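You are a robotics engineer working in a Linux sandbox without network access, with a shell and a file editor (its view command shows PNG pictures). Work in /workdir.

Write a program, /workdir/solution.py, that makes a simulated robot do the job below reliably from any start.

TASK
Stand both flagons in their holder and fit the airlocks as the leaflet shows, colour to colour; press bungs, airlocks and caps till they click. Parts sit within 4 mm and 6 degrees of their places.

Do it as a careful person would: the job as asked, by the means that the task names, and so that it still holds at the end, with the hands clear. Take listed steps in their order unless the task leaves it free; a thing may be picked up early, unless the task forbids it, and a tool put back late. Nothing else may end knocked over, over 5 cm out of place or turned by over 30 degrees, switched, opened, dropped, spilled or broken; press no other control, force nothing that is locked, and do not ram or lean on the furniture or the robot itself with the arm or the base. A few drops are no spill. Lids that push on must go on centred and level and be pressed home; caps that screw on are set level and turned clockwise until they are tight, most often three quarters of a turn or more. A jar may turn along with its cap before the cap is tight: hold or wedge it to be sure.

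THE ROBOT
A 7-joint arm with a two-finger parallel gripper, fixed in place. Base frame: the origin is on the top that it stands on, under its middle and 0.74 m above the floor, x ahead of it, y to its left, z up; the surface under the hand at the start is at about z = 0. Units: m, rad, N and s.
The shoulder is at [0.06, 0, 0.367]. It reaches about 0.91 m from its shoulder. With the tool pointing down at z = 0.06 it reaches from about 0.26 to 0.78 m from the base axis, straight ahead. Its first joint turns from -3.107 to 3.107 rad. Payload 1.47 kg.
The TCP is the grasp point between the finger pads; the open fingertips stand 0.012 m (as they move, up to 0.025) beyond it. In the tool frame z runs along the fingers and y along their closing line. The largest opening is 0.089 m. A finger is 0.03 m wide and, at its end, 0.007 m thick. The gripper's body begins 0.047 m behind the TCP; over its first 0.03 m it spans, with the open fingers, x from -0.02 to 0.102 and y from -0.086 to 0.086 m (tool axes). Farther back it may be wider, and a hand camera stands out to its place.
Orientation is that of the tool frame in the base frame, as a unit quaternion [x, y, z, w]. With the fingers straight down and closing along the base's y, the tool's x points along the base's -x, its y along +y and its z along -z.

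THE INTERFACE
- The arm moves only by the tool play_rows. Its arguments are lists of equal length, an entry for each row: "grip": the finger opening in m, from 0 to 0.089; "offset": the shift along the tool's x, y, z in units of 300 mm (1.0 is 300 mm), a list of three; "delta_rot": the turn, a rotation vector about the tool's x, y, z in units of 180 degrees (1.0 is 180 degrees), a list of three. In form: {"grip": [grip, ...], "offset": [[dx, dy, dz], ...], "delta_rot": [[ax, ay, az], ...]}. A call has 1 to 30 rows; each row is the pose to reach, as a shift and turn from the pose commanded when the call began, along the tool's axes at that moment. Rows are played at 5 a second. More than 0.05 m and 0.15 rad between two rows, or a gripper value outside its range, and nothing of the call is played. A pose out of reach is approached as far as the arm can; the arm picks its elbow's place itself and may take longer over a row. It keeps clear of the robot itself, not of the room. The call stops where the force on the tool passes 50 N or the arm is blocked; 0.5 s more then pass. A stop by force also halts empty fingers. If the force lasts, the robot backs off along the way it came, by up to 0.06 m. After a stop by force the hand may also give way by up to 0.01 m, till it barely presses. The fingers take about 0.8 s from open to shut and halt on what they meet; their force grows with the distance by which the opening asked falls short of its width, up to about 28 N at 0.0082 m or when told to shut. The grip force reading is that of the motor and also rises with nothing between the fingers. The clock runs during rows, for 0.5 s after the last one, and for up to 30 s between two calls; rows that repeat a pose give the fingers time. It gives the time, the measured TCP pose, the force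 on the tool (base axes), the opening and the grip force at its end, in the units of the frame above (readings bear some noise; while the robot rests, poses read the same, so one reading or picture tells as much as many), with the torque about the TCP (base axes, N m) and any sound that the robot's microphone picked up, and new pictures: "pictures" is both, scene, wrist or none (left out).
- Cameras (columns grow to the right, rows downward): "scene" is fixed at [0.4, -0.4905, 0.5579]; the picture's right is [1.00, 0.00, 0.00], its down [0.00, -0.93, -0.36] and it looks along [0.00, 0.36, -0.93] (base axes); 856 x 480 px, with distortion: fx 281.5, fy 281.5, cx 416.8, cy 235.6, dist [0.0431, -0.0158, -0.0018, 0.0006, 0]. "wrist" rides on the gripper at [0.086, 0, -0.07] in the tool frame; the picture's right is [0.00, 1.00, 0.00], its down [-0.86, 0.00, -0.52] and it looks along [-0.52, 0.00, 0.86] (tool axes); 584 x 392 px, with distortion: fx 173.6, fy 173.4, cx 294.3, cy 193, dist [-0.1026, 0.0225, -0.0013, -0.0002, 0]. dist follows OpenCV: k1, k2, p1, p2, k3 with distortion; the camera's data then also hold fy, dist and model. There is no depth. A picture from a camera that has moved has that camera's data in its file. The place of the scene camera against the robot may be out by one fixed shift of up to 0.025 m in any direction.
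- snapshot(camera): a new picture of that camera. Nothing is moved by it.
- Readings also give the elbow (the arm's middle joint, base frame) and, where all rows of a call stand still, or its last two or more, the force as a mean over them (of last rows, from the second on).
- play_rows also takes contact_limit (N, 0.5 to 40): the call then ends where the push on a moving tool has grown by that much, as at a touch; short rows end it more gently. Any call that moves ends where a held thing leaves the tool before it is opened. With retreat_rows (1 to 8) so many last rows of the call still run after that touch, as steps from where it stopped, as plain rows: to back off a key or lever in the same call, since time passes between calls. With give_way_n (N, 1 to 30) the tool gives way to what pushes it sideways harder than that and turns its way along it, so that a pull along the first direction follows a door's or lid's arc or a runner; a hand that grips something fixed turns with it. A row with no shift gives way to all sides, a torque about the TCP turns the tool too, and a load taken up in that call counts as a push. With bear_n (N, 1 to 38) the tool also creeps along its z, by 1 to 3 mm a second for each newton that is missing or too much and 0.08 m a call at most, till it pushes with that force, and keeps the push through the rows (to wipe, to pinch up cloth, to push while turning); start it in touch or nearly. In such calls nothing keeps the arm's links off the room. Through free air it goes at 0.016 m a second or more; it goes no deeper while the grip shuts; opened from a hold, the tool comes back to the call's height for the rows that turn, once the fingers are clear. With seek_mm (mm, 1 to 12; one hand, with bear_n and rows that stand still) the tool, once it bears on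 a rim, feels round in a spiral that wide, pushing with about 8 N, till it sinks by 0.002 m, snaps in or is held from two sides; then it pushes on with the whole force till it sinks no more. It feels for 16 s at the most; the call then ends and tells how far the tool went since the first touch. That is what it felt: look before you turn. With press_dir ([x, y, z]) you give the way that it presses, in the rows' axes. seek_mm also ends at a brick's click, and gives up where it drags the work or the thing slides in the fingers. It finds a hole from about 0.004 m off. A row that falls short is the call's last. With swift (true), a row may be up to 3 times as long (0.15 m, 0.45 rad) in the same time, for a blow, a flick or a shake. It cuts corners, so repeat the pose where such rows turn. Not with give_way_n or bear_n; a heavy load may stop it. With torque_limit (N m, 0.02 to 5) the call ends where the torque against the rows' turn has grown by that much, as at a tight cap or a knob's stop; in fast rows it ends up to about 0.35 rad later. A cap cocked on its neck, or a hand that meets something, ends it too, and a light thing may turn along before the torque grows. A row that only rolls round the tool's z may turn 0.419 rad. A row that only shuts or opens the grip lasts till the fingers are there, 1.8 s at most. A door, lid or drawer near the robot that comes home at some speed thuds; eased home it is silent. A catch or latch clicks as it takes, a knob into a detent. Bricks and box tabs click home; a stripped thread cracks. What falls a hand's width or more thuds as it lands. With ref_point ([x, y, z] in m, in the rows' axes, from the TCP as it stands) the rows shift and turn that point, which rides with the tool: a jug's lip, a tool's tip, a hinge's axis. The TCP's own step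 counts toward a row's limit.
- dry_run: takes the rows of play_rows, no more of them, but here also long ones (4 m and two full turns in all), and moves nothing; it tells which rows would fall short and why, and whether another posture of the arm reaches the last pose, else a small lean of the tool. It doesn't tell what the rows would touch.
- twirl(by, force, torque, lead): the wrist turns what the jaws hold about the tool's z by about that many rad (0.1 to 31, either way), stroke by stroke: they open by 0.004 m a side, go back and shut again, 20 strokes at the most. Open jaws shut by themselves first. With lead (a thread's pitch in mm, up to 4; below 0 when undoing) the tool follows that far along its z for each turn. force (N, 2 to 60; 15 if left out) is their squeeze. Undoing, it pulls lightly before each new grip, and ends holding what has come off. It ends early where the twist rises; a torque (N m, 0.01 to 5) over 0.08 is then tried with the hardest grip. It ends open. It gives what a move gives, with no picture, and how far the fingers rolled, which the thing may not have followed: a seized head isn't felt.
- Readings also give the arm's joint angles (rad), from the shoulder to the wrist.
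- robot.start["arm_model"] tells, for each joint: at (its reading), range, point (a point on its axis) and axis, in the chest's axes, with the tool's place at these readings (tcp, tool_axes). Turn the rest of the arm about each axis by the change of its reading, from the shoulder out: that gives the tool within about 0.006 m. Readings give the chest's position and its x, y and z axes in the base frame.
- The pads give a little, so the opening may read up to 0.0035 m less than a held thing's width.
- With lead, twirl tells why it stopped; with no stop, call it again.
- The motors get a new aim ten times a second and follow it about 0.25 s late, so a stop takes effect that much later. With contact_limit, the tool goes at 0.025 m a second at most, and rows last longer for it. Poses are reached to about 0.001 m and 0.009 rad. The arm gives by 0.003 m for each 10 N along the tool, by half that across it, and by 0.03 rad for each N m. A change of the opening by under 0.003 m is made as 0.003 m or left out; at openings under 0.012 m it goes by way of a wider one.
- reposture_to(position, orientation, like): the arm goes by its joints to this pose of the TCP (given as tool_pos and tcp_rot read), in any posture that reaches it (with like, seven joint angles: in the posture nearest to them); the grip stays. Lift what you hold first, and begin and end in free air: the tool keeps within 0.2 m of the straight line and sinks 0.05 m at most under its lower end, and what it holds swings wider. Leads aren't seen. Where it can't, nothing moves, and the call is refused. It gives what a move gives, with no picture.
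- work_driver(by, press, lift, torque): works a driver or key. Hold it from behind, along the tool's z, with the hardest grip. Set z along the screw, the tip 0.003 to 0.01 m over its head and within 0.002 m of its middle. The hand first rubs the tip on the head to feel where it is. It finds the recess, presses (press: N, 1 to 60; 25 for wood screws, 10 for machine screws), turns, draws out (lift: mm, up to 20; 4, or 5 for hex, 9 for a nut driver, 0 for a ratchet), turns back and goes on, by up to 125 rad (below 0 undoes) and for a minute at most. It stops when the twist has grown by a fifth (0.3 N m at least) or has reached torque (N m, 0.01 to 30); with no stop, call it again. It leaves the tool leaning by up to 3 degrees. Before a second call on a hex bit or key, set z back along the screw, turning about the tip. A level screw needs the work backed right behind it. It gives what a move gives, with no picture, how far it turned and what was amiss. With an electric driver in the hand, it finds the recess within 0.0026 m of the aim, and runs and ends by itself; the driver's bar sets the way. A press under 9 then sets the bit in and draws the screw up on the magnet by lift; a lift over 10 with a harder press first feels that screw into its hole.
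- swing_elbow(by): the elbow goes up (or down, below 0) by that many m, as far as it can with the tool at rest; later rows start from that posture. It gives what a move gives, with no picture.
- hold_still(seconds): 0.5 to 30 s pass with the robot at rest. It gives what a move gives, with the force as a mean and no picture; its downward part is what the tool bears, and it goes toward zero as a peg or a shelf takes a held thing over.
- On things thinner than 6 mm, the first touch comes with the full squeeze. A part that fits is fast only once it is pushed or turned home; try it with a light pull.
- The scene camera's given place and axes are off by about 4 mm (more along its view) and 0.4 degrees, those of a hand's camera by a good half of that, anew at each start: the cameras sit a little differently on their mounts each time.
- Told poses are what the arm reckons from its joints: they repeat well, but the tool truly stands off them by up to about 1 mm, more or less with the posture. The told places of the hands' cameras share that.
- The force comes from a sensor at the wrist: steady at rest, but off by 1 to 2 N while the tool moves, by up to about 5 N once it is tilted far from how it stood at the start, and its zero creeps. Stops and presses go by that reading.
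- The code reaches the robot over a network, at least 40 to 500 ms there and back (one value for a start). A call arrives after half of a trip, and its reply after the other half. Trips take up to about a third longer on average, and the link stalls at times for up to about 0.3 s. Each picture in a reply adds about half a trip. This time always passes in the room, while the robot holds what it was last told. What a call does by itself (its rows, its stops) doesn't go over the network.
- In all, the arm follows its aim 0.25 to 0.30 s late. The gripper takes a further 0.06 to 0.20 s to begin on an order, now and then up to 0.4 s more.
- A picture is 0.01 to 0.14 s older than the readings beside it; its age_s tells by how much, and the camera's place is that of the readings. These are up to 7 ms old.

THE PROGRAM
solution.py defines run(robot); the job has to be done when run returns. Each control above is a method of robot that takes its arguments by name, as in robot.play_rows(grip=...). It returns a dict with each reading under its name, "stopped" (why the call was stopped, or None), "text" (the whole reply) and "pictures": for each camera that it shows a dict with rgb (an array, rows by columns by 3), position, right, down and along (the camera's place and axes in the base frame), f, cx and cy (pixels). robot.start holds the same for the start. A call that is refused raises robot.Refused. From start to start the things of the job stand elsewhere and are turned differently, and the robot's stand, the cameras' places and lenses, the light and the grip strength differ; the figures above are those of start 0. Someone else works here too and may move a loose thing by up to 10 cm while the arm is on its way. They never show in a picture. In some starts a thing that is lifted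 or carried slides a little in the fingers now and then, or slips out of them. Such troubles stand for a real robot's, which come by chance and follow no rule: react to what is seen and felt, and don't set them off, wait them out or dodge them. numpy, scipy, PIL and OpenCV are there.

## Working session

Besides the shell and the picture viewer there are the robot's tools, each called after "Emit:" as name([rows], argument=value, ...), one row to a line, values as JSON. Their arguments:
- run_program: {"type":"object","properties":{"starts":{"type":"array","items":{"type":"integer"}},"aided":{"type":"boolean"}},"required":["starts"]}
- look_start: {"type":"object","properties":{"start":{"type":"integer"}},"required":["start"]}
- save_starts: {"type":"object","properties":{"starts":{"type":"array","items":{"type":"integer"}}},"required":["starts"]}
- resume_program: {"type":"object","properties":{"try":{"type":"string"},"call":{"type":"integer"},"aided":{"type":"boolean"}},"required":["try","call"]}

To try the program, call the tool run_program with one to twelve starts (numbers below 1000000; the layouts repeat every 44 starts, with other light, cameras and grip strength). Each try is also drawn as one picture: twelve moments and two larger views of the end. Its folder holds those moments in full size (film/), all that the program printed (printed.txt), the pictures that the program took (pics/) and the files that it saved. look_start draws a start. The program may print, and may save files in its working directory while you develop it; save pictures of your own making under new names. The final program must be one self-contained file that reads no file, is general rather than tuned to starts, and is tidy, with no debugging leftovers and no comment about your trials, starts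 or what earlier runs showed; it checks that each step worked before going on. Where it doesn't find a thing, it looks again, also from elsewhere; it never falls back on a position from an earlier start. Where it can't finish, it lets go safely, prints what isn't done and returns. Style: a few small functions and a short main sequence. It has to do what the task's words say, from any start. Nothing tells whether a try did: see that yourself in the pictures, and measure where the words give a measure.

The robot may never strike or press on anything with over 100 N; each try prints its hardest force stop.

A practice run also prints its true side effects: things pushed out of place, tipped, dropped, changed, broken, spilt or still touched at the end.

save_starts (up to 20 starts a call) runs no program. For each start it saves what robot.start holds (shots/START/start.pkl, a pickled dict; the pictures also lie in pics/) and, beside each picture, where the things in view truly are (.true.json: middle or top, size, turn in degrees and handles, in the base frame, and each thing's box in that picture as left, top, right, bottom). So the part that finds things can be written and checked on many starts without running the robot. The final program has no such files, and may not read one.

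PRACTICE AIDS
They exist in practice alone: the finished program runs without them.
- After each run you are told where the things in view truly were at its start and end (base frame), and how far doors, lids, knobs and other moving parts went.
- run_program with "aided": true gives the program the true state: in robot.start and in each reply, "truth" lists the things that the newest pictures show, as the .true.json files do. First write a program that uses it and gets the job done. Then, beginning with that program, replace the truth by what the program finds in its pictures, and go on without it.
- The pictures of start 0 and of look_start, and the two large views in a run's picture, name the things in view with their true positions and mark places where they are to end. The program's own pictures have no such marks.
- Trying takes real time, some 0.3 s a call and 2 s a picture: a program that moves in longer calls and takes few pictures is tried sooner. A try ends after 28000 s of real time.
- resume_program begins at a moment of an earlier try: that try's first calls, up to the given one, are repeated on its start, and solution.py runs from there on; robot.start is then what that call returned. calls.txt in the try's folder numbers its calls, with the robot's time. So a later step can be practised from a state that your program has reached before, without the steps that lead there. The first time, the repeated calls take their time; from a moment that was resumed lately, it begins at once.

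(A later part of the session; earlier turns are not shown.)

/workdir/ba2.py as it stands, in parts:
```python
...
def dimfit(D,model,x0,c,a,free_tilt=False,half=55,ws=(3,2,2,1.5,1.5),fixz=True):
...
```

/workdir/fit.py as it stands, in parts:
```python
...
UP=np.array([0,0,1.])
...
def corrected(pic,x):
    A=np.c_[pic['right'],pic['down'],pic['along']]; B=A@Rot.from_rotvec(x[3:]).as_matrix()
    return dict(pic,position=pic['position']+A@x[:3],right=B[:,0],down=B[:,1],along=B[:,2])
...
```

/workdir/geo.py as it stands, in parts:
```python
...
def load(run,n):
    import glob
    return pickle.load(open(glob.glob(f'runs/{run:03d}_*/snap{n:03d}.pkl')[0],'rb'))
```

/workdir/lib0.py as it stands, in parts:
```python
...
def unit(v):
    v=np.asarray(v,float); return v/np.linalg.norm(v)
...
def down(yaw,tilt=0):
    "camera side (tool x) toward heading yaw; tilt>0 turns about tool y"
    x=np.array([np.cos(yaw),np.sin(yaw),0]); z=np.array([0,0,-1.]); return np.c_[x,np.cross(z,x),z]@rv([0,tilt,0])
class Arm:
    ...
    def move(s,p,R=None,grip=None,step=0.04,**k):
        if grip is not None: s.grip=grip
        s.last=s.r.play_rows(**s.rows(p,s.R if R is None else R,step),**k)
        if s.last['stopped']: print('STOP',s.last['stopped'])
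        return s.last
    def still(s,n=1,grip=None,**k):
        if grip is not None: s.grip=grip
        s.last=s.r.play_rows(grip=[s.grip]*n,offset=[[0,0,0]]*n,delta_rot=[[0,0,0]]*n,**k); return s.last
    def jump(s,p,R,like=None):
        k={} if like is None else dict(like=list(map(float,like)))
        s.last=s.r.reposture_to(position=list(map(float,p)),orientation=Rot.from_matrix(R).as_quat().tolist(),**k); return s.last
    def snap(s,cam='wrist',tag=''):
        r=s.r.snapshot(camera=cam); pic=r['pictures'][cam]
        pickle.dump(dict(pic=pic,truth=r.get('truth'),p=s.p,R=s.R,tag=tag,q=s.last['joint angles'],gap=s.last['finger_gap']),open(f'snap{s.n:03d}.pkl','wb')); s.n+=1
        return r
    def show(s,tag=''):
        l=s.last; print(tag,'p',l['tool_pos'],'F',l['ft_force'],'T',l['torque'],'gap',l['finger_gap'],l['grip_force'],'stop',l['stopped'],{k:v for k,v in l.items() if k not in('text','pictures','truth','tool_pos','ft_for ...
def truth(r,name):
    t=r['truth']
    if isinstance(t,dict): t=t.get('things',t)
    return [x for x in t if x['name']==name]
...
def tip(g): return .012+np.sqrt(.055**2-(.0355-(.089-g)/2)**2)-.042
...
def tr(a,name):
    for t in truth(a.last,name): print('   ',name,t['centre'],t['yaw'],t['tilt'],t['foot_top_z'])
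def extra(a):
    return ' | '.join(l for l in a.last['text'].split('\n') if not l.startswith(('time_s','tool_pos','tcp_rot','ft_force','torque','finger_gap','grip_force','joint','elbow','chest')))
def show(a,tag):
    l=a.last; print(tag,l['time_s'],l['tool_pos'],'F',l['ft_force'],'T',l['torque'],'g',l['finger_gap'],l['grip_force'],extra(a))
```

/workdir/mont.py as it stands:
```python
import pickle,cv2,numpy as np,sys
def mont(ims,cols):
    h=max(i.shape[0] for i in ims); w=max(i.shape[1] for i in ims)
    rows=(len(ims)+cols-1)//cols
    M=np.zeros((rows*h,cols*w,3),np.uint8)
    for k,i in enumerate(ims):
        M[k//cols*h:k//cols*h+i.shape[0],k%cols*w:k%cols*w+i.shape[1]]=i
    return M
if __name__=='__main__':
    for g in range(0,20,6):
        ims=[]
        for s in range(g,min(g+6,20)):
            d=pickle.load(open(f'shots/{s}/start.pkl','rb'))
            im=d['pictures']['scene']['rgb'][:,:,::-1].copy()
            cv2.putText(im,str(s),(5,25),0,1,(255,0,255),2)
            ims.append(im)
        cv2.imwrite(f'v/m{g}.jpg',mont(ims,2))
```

Emit:
run_program(starts=[1], aided=true)

```text
start 1: the program ran to its end; ended at 95 s after 72 calls; force stops 0; side effects: none; picture: runs/007_start1/film.png
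truly, at the start (base frame, m): flower brew flagon middle [0.326, 0.065, 0.068], turned -130.0 degrees; airlock bell middle [0.65, -0.234, 0.016], turned -179.0 degrees; root brew flagon middle [0.563, -0.448, 0.068], turned 35.0 degrees; airlock bell middle [0.467, -0.086, 0.016], turned 64.0 degrees; yellow bung middle [0.62, -0.165, 0.014], turned -82.0 degrees; yellow airlock middle [0.515, -0.363, 0.017], turned -179.0 degrees; yellow airlock cap middle [0.508, -0.157, 0.006], turned 74.0 degrees; red bung middle [0.543, -0.044, 0.014], turned -126.0 degrees; red airlock middle [0.419, -0.458, 0.017], turned 25.0 degrees; red airlock cap middle [0.262, -0.244, 0.006], turned -139.0 degrees
truly, at the end (base frame, m): flower brew flagon middle [0.48, -0.258, 0.08], turned -130.0 degrees; airlock bell middle [0.65, -0.234, 0.016], turned -179.0 degrees; root brew flagon middle [0.605, -0.354, 0.036], turned 129.0 degrees; airlock bell middle [0.467, -0.086, 0.016], turned 64.0 degrees; yellow bung middle [0.479, -0.258, 0.148], turned -82.0 degrees; yellow airlock middle [0.515, -0.361, 0.017], turned 90.0 degrees; yellow airlock cap middle [0.508, -0.157, 0.006], turned 74.0 degrees; red bung middle [0.63, -0.569, 0.034], turned -155.0 degrees; red airlock middle [0.419, -0.458, 0.017], turned 25.0 degrees; red airlock cap middle [0.262, -0.244, 0.006], turned -139.0 degrees; airlock block middle [0.349, -0.302, 0.017], turned 135.0 degrees; airlock leaflet middle [0.184, -0.432, 0.133], turned 134.0 degrees; leaf blotter middle [0.675, -0.516, 0.016], turned -135.0 degrees; short slatted rest middle [0.706, -0.546, 0.007], turned 135.0 degrees
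 0.0351 28.4 
STOP stopped in row 1: the force on the tool changed by as much as was asked; the commanded pose now lies on the row's line, as far along as the tool got
push3 87.3 [0.4806, -0.2582, 0.1762] F [0.3, 0.0, 0.4] T [0.03, 0.04, 0.0] g 0.0365 28.1 stopped in row 1: the force on the tool changed by as much as was asked; the commanded pose now lies on the row's line, as far along as the tool got
STOP stopped in row 1: the force on the tool changed by as much as was asked; the commanded pose now lies on the row's line, as far along as the tool got
push5 88.3 [0.4805, -0.2582, 0.1762] F [0.8, 0.2, 0.5] T [0.06, 0.03, 0.0] g 0.0365 28.1 stopped in row 1: the force on the tool changed by as much as was asked; the commanded pose now lies on the row's line, as far along as the tool got
STOP stopped in row 1: the force on the tool changed by as much as was asked; the commanded pose now lies on the row's line, as far along as the tool got
push5 89.3 [0.4804, -0.2582, 0.1762] F [0.7, 0.5, 0.7] T [0.04, 0.0, 0.01] g 0.0365 27.8 stopped in row 1: the force on the tool changed by as much as was asked; the commanded pose now lies on the row's line, as far along as the tool got
STOP stopped in row 1: the force on the tool changed by as much as was asked; the commanded pose now lies on the row's line, as far along as the tool got
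push8 90.4 [0.4805, -0.2582, 0.1761] F [0.4, 0.0, 0.5] T [0.04, 0.02, 0.01] g 0.0365 28.8 stopped in row 1: the force on the tool changed by as much as was asked; the commanded pose now lies on the row's line, as far along as the tool got
STOP stopped in row 1: the force on the tool changed by as much as was asked; the commanded pose now lies on the row's line, as far along as the tool got
push8 91.5 [0.4807, -0.2581, 0.1762] F [-0.2, 0.2, 1.1] T [0.06, 0.02, 0.0] g 0.0365 27.8 stopped in row 1: the force on the tool changed by as much as was asked; the commanded pose now lies on the row's line, as far along as the tool got
STOP stopped in row 1: the force on the tool changed by as much as was asked; the commanded pose now lies on the row's line, as far along as the tool got
push8 92.7 [0.4807, -0.2579, 0.1762] F [0.2, 0.0, 1.1] T [0.07, 0.01, -0.01] g 0.0365 27.9 stopped in row 1: the force on the tool changed by as much as was asked; the commanded pose now lies on the row's line, as far along as the tool got
    yellow bung [0.479, -0.258, 0.148] -82.0 0 [0.134, 0.161]
    flower brew flagon [0.48, -0.258, 0.08] -130.0 0 [0.012, 0.147]
```

```bash
cd /workdir; grep -v '^STOP' runs/007_start1/printed.txt | sed 's/; the commanded pose.*got//; s/the force on the tool changed by as much as was asked/TOUCH/' | cut -c1-260; sed -i "s/        if s.last\['stopped'\]: print('STOP',s.last\['stopped'\])/        if s.last['stopped'] and 'as was asked' not in s.last['stopped']: print('STOP',s.last['stopped'][:150])/; s/    return ' | '.join(l for l in a.last\['text'\].split/    return ' | '.join(l.split('; the commanded')[0].replace('the force on the tool changed by as much as was asked','TOUCH') for l in a.last['text'].split/" lib0.py
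```

```text
home 2.9 [0.5507, 0.0504, 0.1999] F [0.1, 0.3, 0.0] T [-0.03, 0.01, 0.0] g 0.0888 0.1 
[-0.304, 0.271, 0.419, 2.119, -0.152, 0.78, -2.693]
table 5.8 [0.5493, 0.0287, 0.0251] F [0.4, -0.1, 0.2] T [0.02, 0.06, 0.0] g 0.04 0.1 stopped in row 1: TOUCH
0.023888774341229914
over 14.4 [0.5627, -0.448, 0.2501] F [0.2, -0.1, 0.0] T [0.01, 0.04, 0.0] g 0.04 0.0 
[-0.576, 0.822, -0.265, 1.084, 0.206, 1.26, 2.559]
grip 18.3 [0.5633, -0.4483, 0.1351] F [0.1, 0.0, -0.1] T [0.01, 0.02, -0.01] g 0.0 22.6 mean force: [0.15, 0.01, -0.11]
lift 20.6 [0.5624, -0.4478, 0.1998] F [0.2, 0.0, -0.1] T [0.01, 0.04, -0.01] g 0.0 22.7 mean force: [0.13, -0.05, -0.06]
above 24.1 [0.394, -0.1699, 0.1716] F [0.2, -0.1, 0.0] T [0.01, 0.03, -0.01] g 0.0 22.4 
down 26.4 [0.3934, -0.1693, 0.13] F [0.1, -0.1, -0.1] T [0.02, 0.0, 0.01] g 0.0 22.6 
    root brew flagon [0.633, -0.389, 0.036] -51.0 90 [-0.014, 0.086]
over 36.2 [0.3259, 0.065, 0.2498] F [0.2, -0.2, -0.2] T [0.03, 0.03, 0.0] g 0.0697 0.0 
[0.895, -0.74, -0.656, 2.786, -0.492, 1.042, -2.253]
grip 39.8 [0.3268, 0.0647, 0.1349] F [0.4, 0.8, 0.0] T [-0.05, 0.08, 0.0] g 0.0389 27.6 mean force: [0.27, 0.4, -0.04]
lift 42.1 [0.3253, 0.0647, 0.2007] F [0.2, -0.1, -4.8] T [0.01, 0.03, 0.0] g 0.0389 27.9 mean force: [0.23, -0.05, -4.77]
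above 47.1 [0.4811, -0.2581, 0.1714] F [0.1, -0.1, -4.6] T [0.02, 0.01, 0.0] g 0.0389 27.8 
down 49.0 [0.4811, -0.2578, 0.1461] F [0.0, -0.3, -2.8] T [0.0, 0.05, -0.01] g 0.0389 28.3 stopped in row 2: TOUCH
    flower brew flagon [0.48, -0.258, 0.08] -130.0 0 [0.012, 0.147]
grip 57.9 [0.5436, -0.0436, 0.0404] F [0.7, -0.1, 0.8] T [0.0, 0.04, 0.0] g 0.0324 27.6 mean force: [0.32, -0.19, 0.46]
above 63.3 [0.6306, -0.3836, 0.2101] F [0.3, -0.2, -0.5] T [0.02, 0.05, 0.0] g 0.0324 27.5 out of reach, approached as far as the arm can: row 1 (row 1: joint 7 at its end (1 is at the shoulder); short by 0.018 m and 0.0 rad)
push3 65.4 [0.631, -0.3881, 0.1726] F [0.2, -0.3, -0.3] T [0.05, 0.05, -0.01] g 0.0324 28.2 out of reach, approached as far as the arm can: row 2 (row 2: joint 7 at its end (1 is at the shoulder); short by 0.014 m and 0.0 rad)
push5 66.4 [0.632, -0.3886, 0.1661] F [0.2, -0.1, -0.4] T [0.02, 0.03, 0.0] g 0.0324 28.2 out of reach, approached as far as the arm can: row 1 (row 1: joint 7 at its end (1 is at the shoulder); short by 0.006 m and 0.0 rad)
push5 67.2 [0.6318, -0.3889, 0.164] F [0.2, -0.2, -0.3] T [0.04, 0.03, -0.02] g 0.0324 27.1 out of reach, approached as far as the arm can: row 1 (row 1: joint 7 at its end (1 is at the shoulder); short by 0.004 m and 0.0 rad)
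push8 68.0 [0.6319, -0.3889, 0.1622] F [0.4, -0.3, -0.5] T [0.07, 0.07, -0.01] g 0.0324 28.2 
push8 68.7 [0.6323, -0.388, 0.1613] F [0.4, -0.1, -0.2] T [0.04, 0.07, -0.01] g 0.0324 27.6 
push8 70.3 [0.6315, -0.3891, 0.1609] F [0.1, -0.2, -0.3] T [0.03, 0.01, 0.0] g 0.0324 28.0 
    red bung [0.63, -0.569, 0.034] -155.0 65 [0.006, 0.062]
    root brew flagon [0.605, -0.354, 0.036] 129.0 90 [-0.009, 0.081]
grip 81.5 [0.6209, -0.1647, 0.0418] F [-0.7, -0.2, 2.4] T [0.04, 0.02, 0.01] g 0.0324 27.9 mean force: [-0.07, -0.19, 0.65]
above 85.7 [0.4802, -0.258, 0.1916] F [0.2, -0.2, -0.1] T [0.03, 0.04, 0.0] g 0.0351 28.4 
push3 87.3 [0.4806, -0.2582, 0.1762] F [0.3, 0.0, 0.4] T [0.03, 0.04, 0.0] g 0.0365 28.1 stopped in row 1: TOUCH
push5 88.3 [0.4805, -0.2582, 0.1762] F [0.8, 0.2, 0.5] T [0.06, 0.03, 0.0] g 0.0365 28.1 stopped in row 1: TOUCH
push5 89.3 [0.4804, -0.2582, 0.1762] F [0.7, 0.5, 0.7] T [0.04, 0.0, 0.01] g 0.0365 27.8 stopped in row 1: TOUCH
push8 90.4 [0.4805, -0.2582, 0.1761] F [0.4, 0.0, 0.5] T [0.04, 0.02, 0.01] g 0.0365 28.8 stopped in row 1: TOUCH
push8 91.5 [0.4807, -0.2581, 0.1762] F [-0.2, 0.2, 1.1] T [0.06, 0.02, 0.0] g 0.0365 27.8 stopped in row 1: TOUCH
push8 92.7 [0.4807, -0.2579, 0.1762] F [0.2, 0.0, 1.1] T [0.07, 0.01, -0.01] g 0.0365 27.9 stopped in row 1: TOUCH
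    yellow bung [0.479, -0.258, 0.148] -82.0 0 [0.134, 0.161]
    flower brew flagon [0.48, -0.258, 0.08] -130.0 0 [0.012, 0.147]
```

View /workdir/runs/007_start1/film.png

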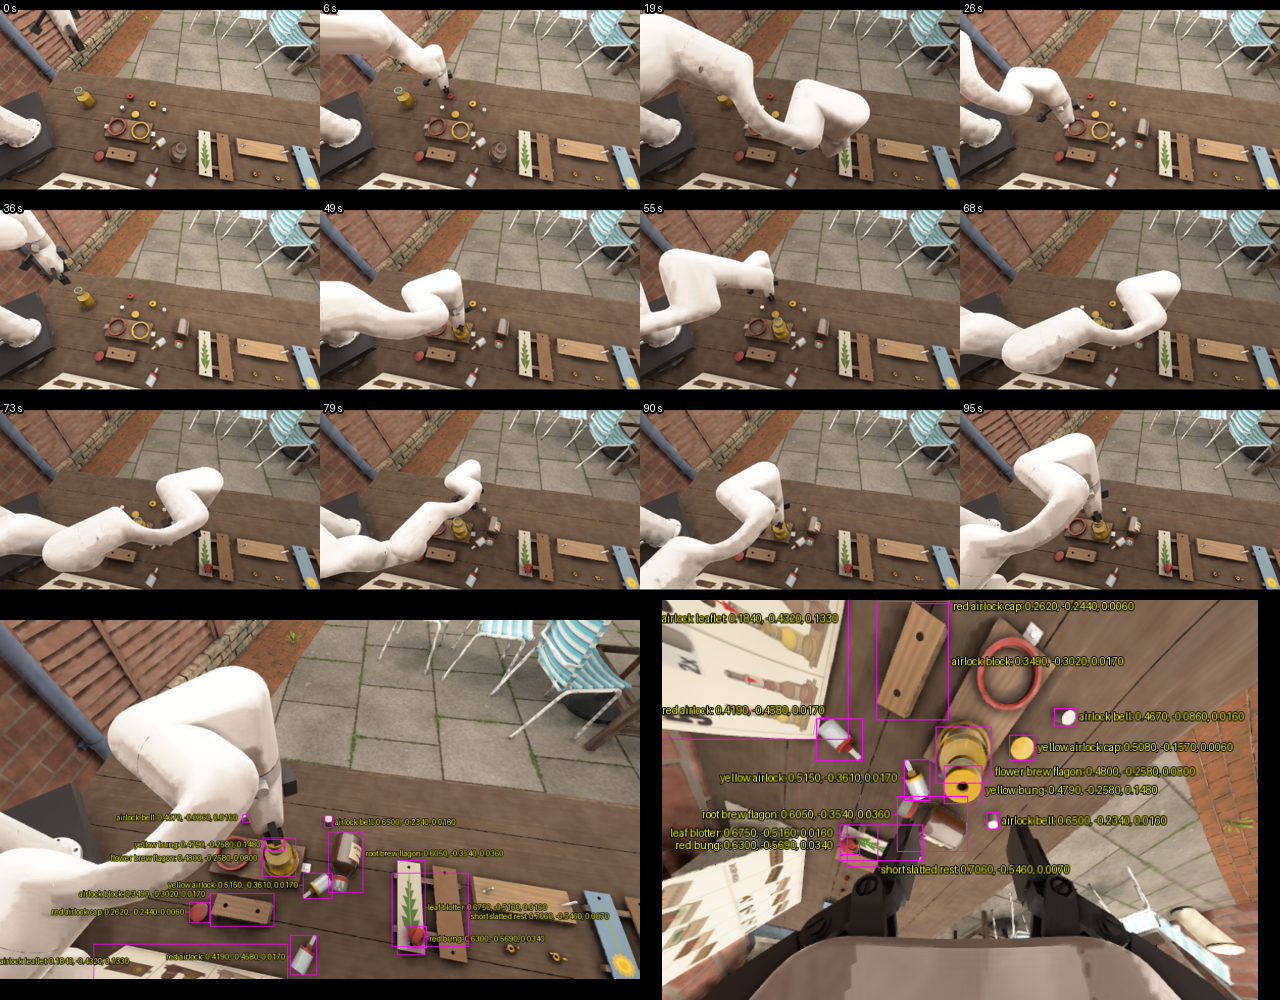

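```bash
cd /workdir; ls runs/007_start1/film; python3 - <<'E'
from geo import *
from mont import mont
import glob
ims=[]
for n in (0,3,4,7,12,13,14):
    d=load(7,n); print(n,d['tag'],d['p'],[(t['centre'],t['tilt']) for t in d['truth'] if t['name'] in('root brew flagon',)])
    im=d['pic']['rgb'][:,:,::-1]
    ims.append(im if n==0 else cv2.resize(im[160:330,170:424],(584,392),interpolation=cv2.INTER_CUBIC))
fs=sorted(glob.glob('runs/007_start1/film/*'))
for f in fs[1:3]: ims.append(cv2.resize(cv2.imread(f),(584,328)))
cv2.imwrite('v/a.jpg',mont(ims,3))
E
```

```text
00_0s.png
01_6s.png
02_19s.png
03_26s.png
04_36s.png
05_49s.png
06_55s.png
07_68s.png
08_73s.png
09_79s.png
10_90s.png
11_95s.png
0 held root brew flagon [ 0.5624 -0.4478  0.1998] [([0.633, -0.389, 0.036], 90)]
3 held flower brew flagon [0.3253 0.0647 0.2007] [([0.633, -0.389, 0.036], 90)]
4 held flower brew flagon [ 0.4808 -0.257   0.198 ] [([0.633, -0.389, 0.036], 90)]
7 held bung [ 0.5418 -0.0447  0.2196] [([0.633, -0.389, 0.036], 90)]
12 held bung [ 0.6194 -0.1635  0.219 ] [([0.605, -0.354, 0.036], 90)]
13 held bung [ 0.48   -0.2582  0.2196] [([0.605, -0.354, 0.036], 90)]
14 pushed [ 0.4807 -0.2579  0.1762] [([0.605, -0.354, 0.036], 90)]
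```

View /workdir/v/a.jpg

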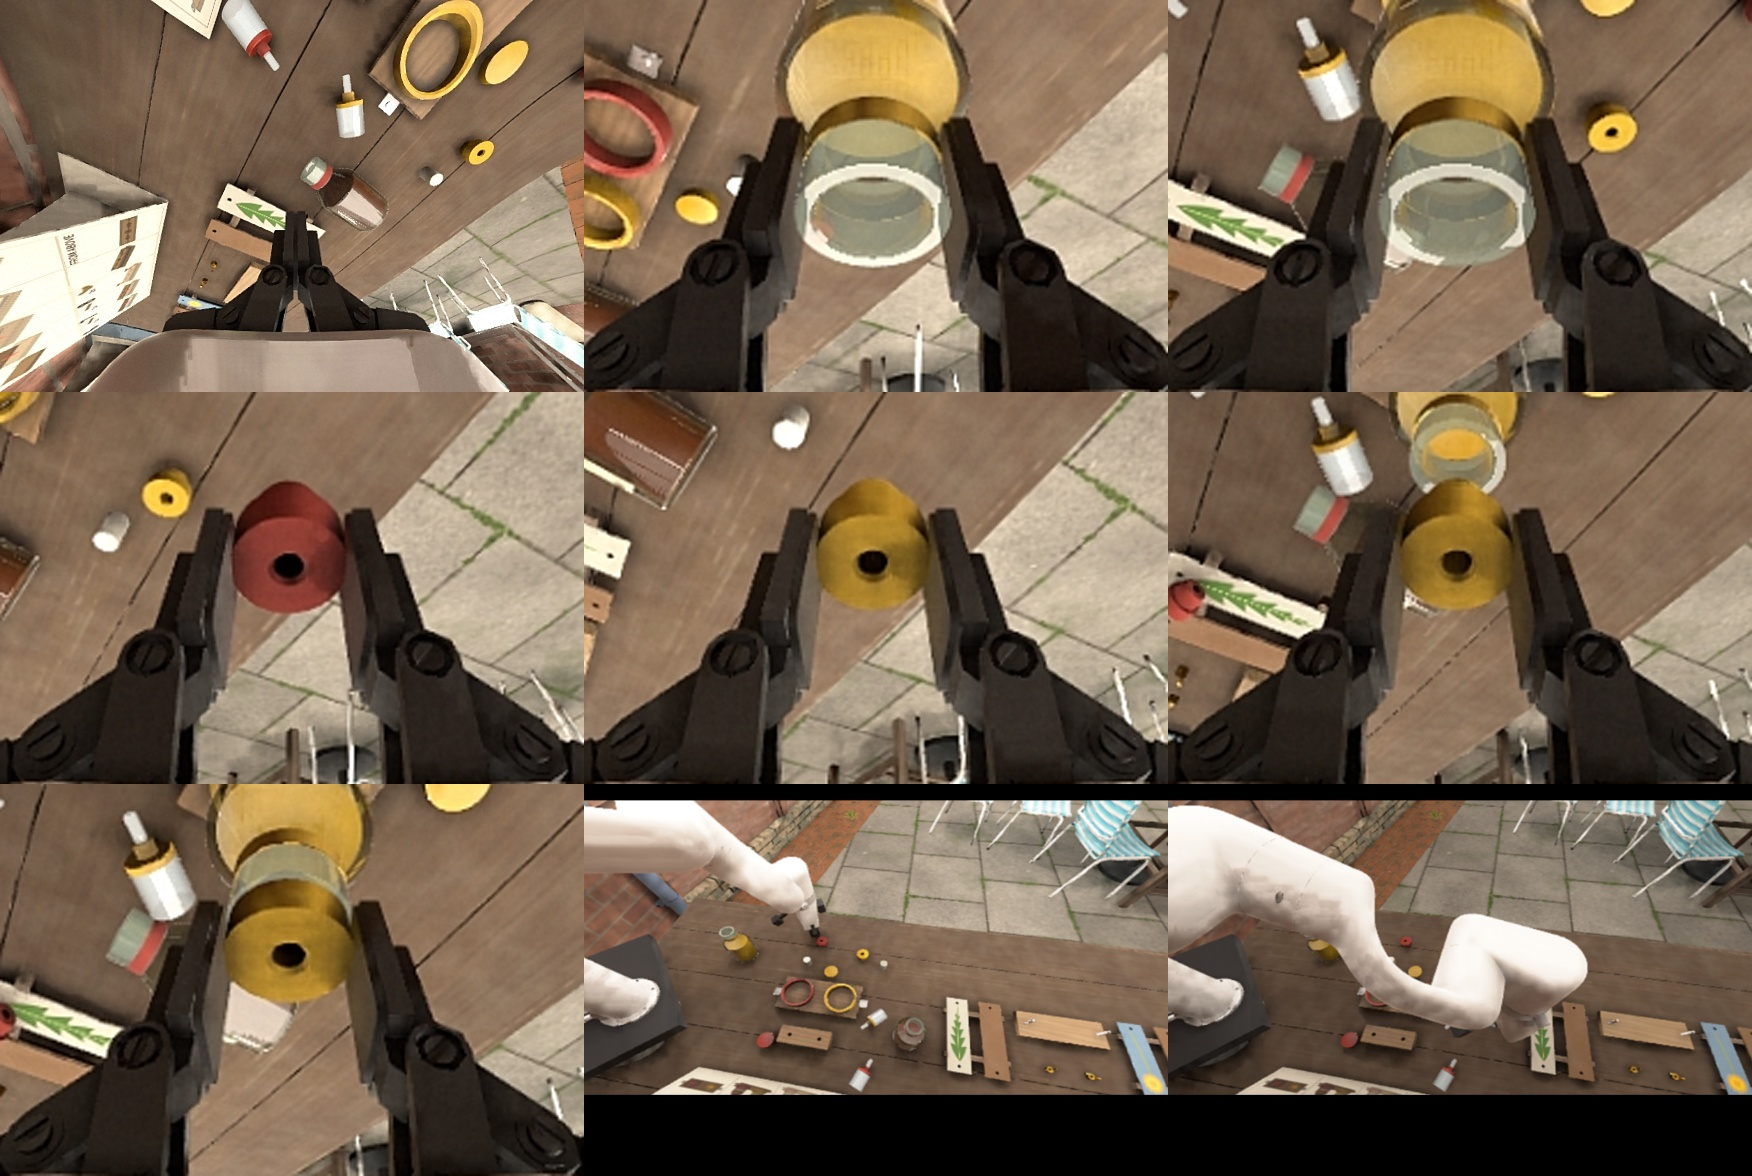

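```bash
cd /workdir; head -9 runs/007_start1/calls.txt; cat > exp.py <<'E'
def run(robot):
    a=Arm(robot); R=down(2.9); name='root brew flagon'; c=np.array([.563,-.448,0])
    show(a,'start'); a.last['truth']=a.snap()['truth']; tr(a,name)
    a.move(c+[0,0,.135],R,grip=.07); show(a,'down'); a.last['truth']=a.snap()['truth']; tr(a,name)
E
cat lib0.py exp.py > solution.py
```

```text
1 2.9 s reposture_to
2 4.5 s play_rows
3 5.8 s play_rows
4 7.6 s play_rows
5 14.4 s reposture_to
6 15.7 s play_rows
7 16.7 s play_rows
8 18.3 s play_rows
9 19.4 s play_rows
```

Emit:
resume_program(try="runs/007_start1", call=5, aided=true)

```text
start 1: the program ran to its end; ended at 16 s after 3 calls; force stops 0; side effects: none; picture: runs/008_start1/film.png
truly, at the start (base frame, m): flower brew flagon middle [0.326, 0.065, 0.068], turned -130.0 degrees; airlock bell middle [0.65, -0.234, 0.016], turned -179.0 degrees; root brew flagon middle [0.563, -0.448, 0.068], turned 35.0 degrees; airlock bell middle [0.467, -0.086, 0.016], turned 64.0 degrees; yellow bung middle [0.62, -0.165, 0.014], turned -82.0 degrees; yellow airlock middle [0.515, -0.363, 0.017], turned -179.0 degrees; yellow airlock cap middle [0.508, -0.157, 0.006], turned 74.0 degrees; red bung middle [0.543, -0.044, 0.014], turned -126.0 degrees; red airlock middle [0.419, -0.458, 0.017], turned 25.0 degrees; red airlock cap middle [0.262, -0.244, 0.006], turned -139.0 degrees
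truly, at the end (base frame, m): flower brew flagon middle [0.326, 0.065, 0.068], turned -130.0 degrees; airlock bell middle [0.65, -0.234, 0.016], turned -179.0 degrees; root brew flagon middle [0.63, -0.391, 0.037], turned -48.0 degrees; yellow bung middle [0.62, -0.165, 0.014], turned -82.0 degrees; yellow airlock middle [0.515, -0.363, 0.017], turned -179.0 degrees; yellow airlock cap middle [0.508, -0.157, 0.006], turned 74.0 degrees; red bung middle [0.543, -0.044, 0.014], turned -126.0 degrees; red airlock middle [0.419, -0.458, 0.017], turned 25.0 degrees; red airlock cap middle [0.262, -0.244, 0.006], turned -139.0 degrees; leaf blotter middle [0.675, -0.516, 0.016], turned -135.0 degrees; short slatted rest middle [0.706, -0.546, 0.007], turned 135.0 degrees; corrugated card middle [0.736, -0.576, 0.016], turned -135.0 degrees; airlock block middle [0.349, -0.302, 0.017], turned 135.0 degrees; wing nut middle [0.787, -0.705, 0.009], turned 150.0 degrees; airlock leaflet middle [0.184, -0.432, 0.133], turned 134.0 degrees; press base middle [0.896, -0.659, 0.027], turned 135.0 degrees
start 14.4 [0.5628, -0.4478, 0.2501] F [0.2, -0.1, 0.0] T [0.01, 0.04, 0.0] g 0.04 0.1 
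    root brew flagon [0.563, -0.448, 0.068] 35.0 0 [0.0, 0.135]
down 15.8 [0.5615, -0.4487, 0.1343] F [-0.1, -0.1, -0.9] T [-0.01, 0.0, -0.02] g 0.0699 0.0 
    root brew flagon [0.627, -0.393, 0.038] -52.0 96 [-0.019, 0.095]
```

```bash
cd /workdir
cat > kin.py <<'E'
class Kin:
    def __init__(s,start):
        m=start['arm_model']; s.at=np.array(m['at']); s.lo,s.hi=np.array(m['range']).T
        s.point=np.array(m['point']); s.axis=np.array(m['axis']); s.tcp=np.array(m['tcp']); s.tool=np.array(m['tool_axes']).T
        s.origin=np.array(start['chest position'])
    def fk(s,q):
        q=np.atleast_2d(q); R=np.tile(np.eye(3),(len(q),1,1)); t=np.tile(s.origin,(len(q),1)); P=[];A=[]
        for i in range(7):
            P.append(t+R@s.point[i]); A.append(R@s.axis[i])
            R=R@Rot.from_rotvec(np.outer(q[:,i]-s.at[i],s.axis[i])).as_matrix(); t=P[-1]-R@s.point[i]
        return t+R@s.tcp,R@s.tool,np.stack(P,1),np.stack(A,1)
    def ik(s,p,R,q=None):
        p=np.atleast_2d(p); R=R.reshape(-1,3,3)
        if q is None:
            w=p-.2*R[:,:,2]; az=np.arctan2(w[:,1],w[:,0]-.06)
            q=np.tile([0,.2,0,1.6,0,1.35,0],(len(p),1)); q[:,0]=az
            M=s.fk(q)[1].transpose(0,2,1)@R; q[:,6]=np.arctan2(M[:,1,0]-M[:,0,1],M[:,0,0]+M[:,1,1])
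        q=np.array(q,float).reshape(-1,7)
        for it in range(40):
            p1,R1,P,A=s.fk(q)
            e=np.c_[p-p1,.3*Rot.from_matrix(R@R1.transpose(0,2,1)).as_rotvec()]
            J=np.concatenate([np.cross(A,p1[:,None]-P),.3*A],2); J[:,2]=0
            d=(J@np.linalg.solve(J.transpose(0,2,1)@J+1e-4*np.eye(6),e[...,None]))[...,0]
            q=q+d*np.minimum(1,.3/(abs(d).max(1,keepdims=True)+1e-9))
            q[:,6]=(q[:,6]+np.pi)%(2*np.pi)-np.pi; q[:,:6]=np.clip(q[:,:6],s.lo[:6],s.hi[:6])
        return q,np.linalg.norm(e,axis=1)
def home(a,p,R):
    q,e=Kin(a.r.start).ik(np.array(p,float),R)
    a.jump(p,R,q[0]); print('   home',np.round(q[0],2),round(e[0],4),a.last['joint angles'],a.last['time_s'])
E
cat > exp.py <<'E'
def look(a,*names):
    a.last['truth']=a.snap(tag=' '.join(names))['truth']
    for n in names: tr(a,n)
def ctr(a,name): return np.array(truth(a.last,name)[0]['centre'])
def run(robot):
    a=Arm(robot); S=robot.start
    RING={'root brew flagon':np.array([.3937,-.1696,0]),'flower brew flagon':np.array([.4814,-.2573,0])}
    R=down(0.6); a.still(1,grip=.06)
    for name in RING:
        c=np.array(truth(S,name)[0]['centre'])*[1,1,0]
        home(a,c+[0,0,.25],R)
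        a.move(c+[0,0,.135],R,step=.02); a.still(1,grip=0.0); show(a,'grip')
        a.move(c+[0,0,.2],R,step=.02)
        home(a,RING[name]+[0,0,.2],R)
        a.move(RING[name]+[0,0,.172],R)
        a.move(RING[name]+[0,0,.13],R,contact_limit=6); show(a,'down')
        a.still(1,grip=.06); a.move(RING[name]+[0,0,.25],R); look(a,name)
    for name,fl in (('red bung','root brew flagon'),('yellow bung','flower brew flagon')):
        c=np.array(truth(S,name)[0]['centre'])*[1,1,0]
        f=RING[fl]
        home(a,c+[0,0,.22],R); a.move(c+[0,0,.016+tip(.037)],R,step=.02); a.still(1,grip=0.); show(a,'grip')
        a.move(c+[0,0,.22],R); home(a,f+[0,0,.22],R); show(a,'over'); look(a,name)
        a.move(f+[0,0,.192],R); show(a,'above')
        for lim in (3,10,15,20,25,30,38):
            a.move(f+[0,0,.16],R,contact_limit=lim); show(a,f'push{lim}')
            if 'click' in a.last['text']: break
        look(a,name); a.still(1,grip=.06); a.move(f+[0,0,.25],R); look(a,name,fl)
E
cat lib0.py kin.py exp.py > solution.py
```

```text
(no output)
```

Emit:
run_program(starts=[1], aided=true)

```text
start 1: the program ran to its end; ended at 79 s after 57 calls; force stops 2, the hardest at 58 N; side effects: none; picture: runs/009_start1/film.png
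truly, at the start (base frame, m): flower brew flagon middle [0.326, 0.065, 0.068], turned -130.0 degrees; airlock bell middle [0.65, -0.234, 0.016], turned -179.0 degrees; root brew flagon middle [0.563, -0.448, 0.068], turned 35.0 degrees; airlock bell middle [0.467, -0.086, 0.016], turned 64.0 degrees; yellow bung middle [0.62, -0.165, 0.014], turned -82.0 degrees; yellow airlock middle [0.515, -0.363, 0.017], turned -179.0 degrees; yellow airlock cap middle [0.508, -0.157, 0.006], turned 74.0 degrees; red bung middle [0.543, -0.044, 0.014], turned -126.0 degrees; red airlock middle [0.419, -0.458, 0.017], turned 25.0 degrees; red airlock cap middle [0.262, -0.244, 0.006], turned -139.0 degrees
truly, at the end (base frame, m): flower brew flagon middle [0.481, -0.258, 0.08], turned -130.0 degrees; airlock bell middle [0.65, -0.234, 0.016], turned -179.0 degrees; root brew flagon middle [0.393, -0.169, 0.08], turned 33.0 degrees; airlock bell middle [0.467, -0.086, 0.016], turned 64.0 degrees; yellow bung middle [0.712, -0.162, 0.014], turned -82.0 degrees; yellow airlock middle [0.515, -0.363, 0.017], turned -179.0 degrees; yellow airlock cap middle [0.508, -0.157, 0.006], turned 74.0 degrees; red bung middle [0.393, -0.169, 0.147], turned -128.0 degrees; red airlock middle [0.419, -0.458, 0.017], turned 25.0 degrees; red airlock cap middle [0.262, -0.244, 0.006], turned -139.0 degrees; airlock block middle [0.349, -0.302, 0.017], turned 135.0 degrees; airlock leaflet middle [0.184, -0.432, 0.133], turned 134.0 degrees; leaf blotter middle [0.675, -0.516, 0.016], turned -135.0 degrees; short slatted rest middle [0.706, -0.546, 0.007], turned 135.0 degrees
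F [-1.6, 0.4, 0.5] T [0.04, 0.13, 0.0] g 0.0359 27.8 stops so far: 1, the hardest at 58 N | stopped in row 1: the force on the tool passed its limit at 58 N (the readings are from after the stop)
    red bung [0.395, -0.17, 0.147] -128.0 1 [0.133, 0.161]
    red bung [0.393, -0.169, 0.147] -128.0 0 [0.133, 0.16]
    root brew flagon [0.393, -0.169, 0.08] 33.0 0 [0.012, 0.147]
   home [-0.29  0.49  0.    1.7   0.    0.95 -0.89] 0.0 [-0.291, 0.489, 0.009, 1.696, -0.007, 0.958, -0.881] 58.7
grip 62.6 [0.62, -0.1648, 0.0401] F [0.1, -0.1, 0.1] T [0.02, 0.02, 0.01] g 0.0 22.8 mean force: [0.14, -0.02, 0.12] | stops so far: 1, the hardest at 58 N
   home [-0.55  0.21  0.    2.1   0.    0.83 -1.15] 0.0 [-0.494, 0.216, -0.054, 2.1, 0.012, 0.827, -1.157] 66.3
over 66.3 [0.4822, -0.2568, 0.22] F [0.3, -0.1, -0.3] T [0.01, 0.04, -0.02] g 0.0 22.4 stops so far: 1, the hardest at 58 N
    yellow bung [0.712, -0.162, 0.014] -82.0 0 [0.0, 0.027]
above 68.0 [0.4811, -0.2581, 0.1918] F [0.2, -0.1, -0.1] T [0.02, 0.04, 0.0] g 0.0 23.0 stops so far: 1, the hardest at 58 N
push3 69.8 [0.4806, -0.2571, 0.1722] F [-0.6, 0.2, 1.3] T [0.03, 0.06, -0.02] g 0.0 22.7 stops so far: 1, the hardest at 58 N | stopped in row 1: TOUCH
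push10 70.9 [0.481, -0.2576, 0.1723] F [-0.1, -0.3, -0.1] T [0.04, 0.0, 0.0] g 0.0 22.6 stops so far: 1, the hardest at 58 N | stopped in row 1: TOUCH
push15 72.2 [0.4825, -0.2576, 0.1721] F [0.2, -0.2, -0.1] T [0.03, 0.04, 0.0] g 0.0 22.1 stops so far: 1, the hardest at 58 N | stopped in row 1: TOUCH
push20 73.6 [0.4825, -0.2579, 0.1722] F [0.1, -0.2, 0.2] T [0.03, 0.01, 0.0] g 0.0 22.4 stops so far: 1, the hardest at 58 N | stopped in row 1: TOUCH
push25 74.7 [0.4831, -0.2579, 0.1721] F [-4.0, 2.6, 20.2] T [0.3, -0.11, 0.04] g 0.0 21.7 stops so far: 1, the hardest at 58 N
push30 75.8 [0.4854, -0.2593, 0.1726] F [-6.8, 4.9, 39.8] T [0.58, -0.2, 0.2] g 0.0 23.1 stops so far: 1, the hardest at 58 N
STOP stopped in row 1: the force on the tool passed its limit at 53 N (the readings are from after the stop); the commanded pose is now the measured one
push38 76.8 [0.4859, -0.259, 0.1724] F [0.1, 0.1, 0.0] T [-0.03, 0.0, 0.0] g 0.0 23.4 stops so far: 2, the hardest at 58 N | stopped in row 1: the force on the tool passed its limit at 53 N (the readings are from after the stop)
    yellow bung [0.712, -0.162, 0.014] -82.0 0 [0.0, 0.027]
    yellow bung [0.712, -0.162, 0.014] -82.0 0 [0.0, 0.027]
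    flower brew flagon [0.481, -0.258, 0.08] -130.0 0 [0.012, 0.147]
```

```bash
cd /workdir; cat $(ls -d runs/* | tail -1)/printed.txt | cut -c1-230; tail -1 $(ls -d runs/* | tail -1)/calls.txt
```

```text
   home [-0.73  0.81  0.    1.08  0.    1.25 -1.33] 0.0 [-0.728, 0.812, 0.002, 1.075, -0.005, 1.257, -1.323] 5.3
grip 9.0 [0.5636, -0.4479, 0.1353] F [0.7, -0.6, -0.2] T [0.03, 0.04, -0.01] g 0.0389 28.0 mean force: [0.54, -0.44, -0.15]
   home [-0.47 -0.1   0.    2.56  0.    0.68 -1.07] 0.0 [-0.543, -0.101, 0.075, 2.56, 0.01, 0.686, -1.073] 13.7
down 16.4 [0.3934, -0.1696, 0.1468] F [0.2, 0.0, -4.7] T [0.01, 0.03, 0.0] g 0.0389 27.4 stopped in row 2: TOUCH
    root brew flagon [0.393, -0.17, 0.08] 35.0 0 [0.012, 0.147]
   home [ 0.24 -0.61  0.    2.81  0.    0.94 -0.36] 0.0 [0.239, -0.609, 0.005, 2.813, -0.003, 0.937, -0.356] 20.6
grip 23.6 [0.3265, 0.065, 0.1347] F [1.0, -0.6, -0.2] T [0.05, 0.05, -0.02] g 0.0389 28.0 mean force: [0.6, -0.47, -0.01]
   home [-0.55  0.25  0.    2.12  0.    0.77 -1.15] 0.0 [-0.539, 0.25, -0.007, 2.121, 0.005, 0.775, -1.152] 27.4
down 30.6 [0.4818, -0.2578, 0.1575] F [0.3, 0.0, -4.8] T [-0.01, 0.03, -0.01] g 0.0389 27.5 stopped in row 2: TOUCH
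    flower brew flagon [0.481, -0.258, 0.08] -130.0 0 [0.012, 0.147]
   home [-0.09  0.19  0.    2.14  0.    0.82 -0.69] 0.0 [-0.105, 0.187, 0.012, 2.136, -0.003, 0.82, -0.689] 35.2
grip 40.5 [0.5435, -0.0439, 0.0399] F [1.0, -1.1, 1.8] T [-0.01, 0.02, 0.01] g 0.0324 26.4 mean force: [0.2, -0.08, 0.34]
   home [-0.47 -0.15  0.    2.54  0.    0.75 -1.07] 0.0 [-0.476, -0.145, 0.01, 2.538, 0.0, 0.75, -1.066] 44.1
over 44.1 [0.3952, -0.1689, 0.2196] F [0.4, 0.1, -0.3] T [-0.01, 0.06, 0.0] g 0.0324 26.5 
    red bung [0.394, -0.169, 0.193] -126.0 0 [0.18, 0.207]
above 45.0 [0.3934, -0.1699, 0.1928] F [0.1, -0.1, -0.2] T [0.03, 0.01, 0.0] g 0.0348 27.9 
push3 46.7 [0.3935, -0.1695, 0.1739] F [0.2, -0.4, 1.1] T [-0.01, 0.01, 0.01] g 0.0365 27.9 stopped in row 1: TOUCH
push10 47.8 [0.3929, -0.1692, 0.1725] F [-0.5, -0.3, -1.8] T [0.02, 0.1, 0.0] g 0.0359 28.3 heard: snap | stopped in row 1: TOUCH
push15 49.0 [0.395, -0.1699, 0.1729] F [0.1, 0.7, -0.5] T [0.09, -0.03, 0.01] g 0.0359 28.0 stopped in row 1: TOUCH
push20 50.2 [0.3937, -0.1694, 0.1725] F [-1.0, -0.2, 0.5] T [-0.03, 0.09, 0.0] g 0.0359 27.7 stopped in row 1: TOUCH
push25 51.5 [0.3945, -0.1694, 0.1727] F [-1.3, 0.7, 0.6] T [0.02, 0.12, 0.0] g 0.0359 27.9 stopped in row 1: TOUCH
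push30 52.6 [0.3951, -0.1703, 0.1729] F [-8.6, 5.3, 29.3] T [0.44, 0.52, 0.04] g 0.0359 28.3 
STOP stopped in row 1: the force on the tool passed its limit at 58 N (the readings are from after the stop); the commanded pose is now the measured one
push38 53.8 [0.3961, -0.1696, 0.1725] F [-1.6, 0.4, 0.5] T [0.04, 0.13, 0.0] g 0.0359 27.8 stops so far: 1, the hardest at 58 N | stopped in row 1: the force on the tool passed its limit at 58 N (the readings are from after the st
    red bung [0.395, -0.17, 0.147] -128.0 1 [0.133, 0.161]
    red bung [0.393, -0.169, 0.147] -128.0 0 [0.133, 0.16]
    root brew flagon [0.393, -0.169, 0.08] 33.0 0 [0.012, 0.147]
   home [-0.29  0.49  0.    1.7   0.    0.95 -0.89] 0.0 [-0.291, 0.489, 0.009, 1.696, -0.007, 0.958, -0.881] 58.7
grip 62.6 [0.62, -0.1648, 0.0401] F [0.1, -0.1, 0.1] T [0.02, 0.02, 0.01] g 0.0 22.8 mean force: [0.14, -0.02, 0.12] | stops so far: 1, the hardest at 58 N
   home [-0.55  0.21  0.    2.1   0.    0.83 -1.15] 0.0 [-0.494, 0.216, -0.054, 2.1, 0.012, 0.827, -1.157] 66.3
over 66.3 [0.4822, -0.2568, 0.22] F [0.3, -0.1, -0.3] T [0.01, 0.04, -0.02] g 0.0 22.4 stops so far: 1, the hardest at 58 N
    yellow bung [0.712, -0.162, 0.014] -82.0 0 [0.0, 0.027]
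above 68.0 [0.4811, -0.2581, 0.1918] F [0.2, -0.1, -0.1] T [0.02, 0.04, 0.0] g 0.0 23.0 stops so far: 1, the hardest at 58 N
push3 69.8 [0.4806, -0.2571, 0.1722] F [-0.6, 0.2, 1.3] T [0.03, 0.06, -0.02] g 0.0 22.7 stops so far: 1, the hardest at 58 N | stopped in row 1: TOUCH
push10 70.9 [0.481, -0.2576, 0.1723] F [-0.1, -0.3, -0.1] T [0.04, 0.0, 0.0] g 0.0 22.6 stops so far: 1, the hardest at 58 N | stopped in row 1: TOUCH
push15 72.2 [0.4825, -0.2576, 0.1721] F [0.2, -0.2, -0.1] T [0.03, 0.04, 0.0] g 0.0 22.1 stops so far: 1, the hardest at 58 N | stopped in row 1: TOUCH
push20 73.6 [0.4825, -0.2579, 0.1722] F [0.1, -0.2, 0.2] T [0.03, 0.01, 0.0] g 0.0 22.4 stops so far: 1, the hardest at 58 N | stopped in row 1: TOUCH
push25 74.7 [0.4831, -0.2579, 0.1721] F [-4.0, 2.6, 20.2] T [0.3, -0.11, 0.04] g 0.0 21.7 stops so far: 1, the hardest at 58 N
push30 75.8 [0.4854, -0.2593, 0.1726] F [-6.8, 4.9, 39.8] T [0.58, -0.2, 0.2] g 0.0 23.1 stops so far: 1, the hardest at 58 N
STOP stopped in row 1: the force on the tool passed its limit at 53 N (the readings are from after the stop); the commanded pose is now the measured one
push38 76.8 [0.4859, -0.259, 0.1724] F [0.1, 0.1, 0.0] T [-0.03, 0.0, 0.0] g 0.0 23.4 stops so far: 2, the hardest at 58 N | stopped in row 1: the force on the tool passed its limit at 53 N (the readings are from after the stop)
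    yellow bung [0.712, -0.162, 0.014] -82.0 0 [0.0, 0.027]
    yellow bung [0.712, -0.162, 0.014] -82.0 0 [0.0, 0.027]
    flower brew flagon [0.481, -0.258, 0.08] -130.0 0 [0.012, 0.147]
57 79.3 s snapshot
```

```bash
cd /workdir
python3 - <<'E'
from ba2 import *
ims=[]
def guess(d,uv0,uv1):
    pic=corrected(d['pic'],cal); a,b=onz(pic,[uv0,uv1],.017); return a,unit(b-a)
c,a=guess(load(5,7),(262,191),(320,262)); print(c,a)
A=lambda rs,zs,rc,zc,R,zb,R2,zt: dict(prof=[(rs,0),(rs,zs),(rc,zs),(rc,zc),(R,zc),(R,zb),(R2,zb),(R2,zt)],circ=[(rs-1,0),(rc,zs),(rc,zc),(R,zc),(R,zb),(R2,zt)])
c=np.array([.515,-.363,.017])-a*.037
D=[load(6,n) for n in range(22,30)]+[load(5,n) for n in (6,7)]
ims+=dimfit(D,A,[4.5,20,7,32,17,37,17,74],c,a,half=55,fixz=False)
B=lambda R,zt,rh,zf,r1,r0: dict(prof=[(r0,0),(r1,zf),(R,zf),(R,zt)],circ=[(R,zt),(rh,zt),(R,zf),(r0,0)])
ims+=dimfit([load(6,n) for n in range(30,38)]+[load(5,1)],B,[18.5,27,6.5,14,15,14],[.543,-.044,0],UP,half=40)[-2:]
c,a=guess(load(5,7),(153,222),(60,180)); print(c,a)
cv2.imwrite('v/a.jpg',mont(ims,4))
E
```

```text
[ 0.48 -0.36  0.02] [ 1.   -0.07  0.  ]
[ 479.27 -362.26   16.56    3.8 ] [ 4.51 19.94  7.09 30.77 17.12 35.89 17.09 73.88] 0.19364300876478824
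[543.56 -43.11   0.    -0.62] [31.54 27.03 10.66 15.22 15.   14.  ] 0.015068234003885721
[ 0.45 -0.44  0.02] [-0.94 -0.35  0.  ]
```

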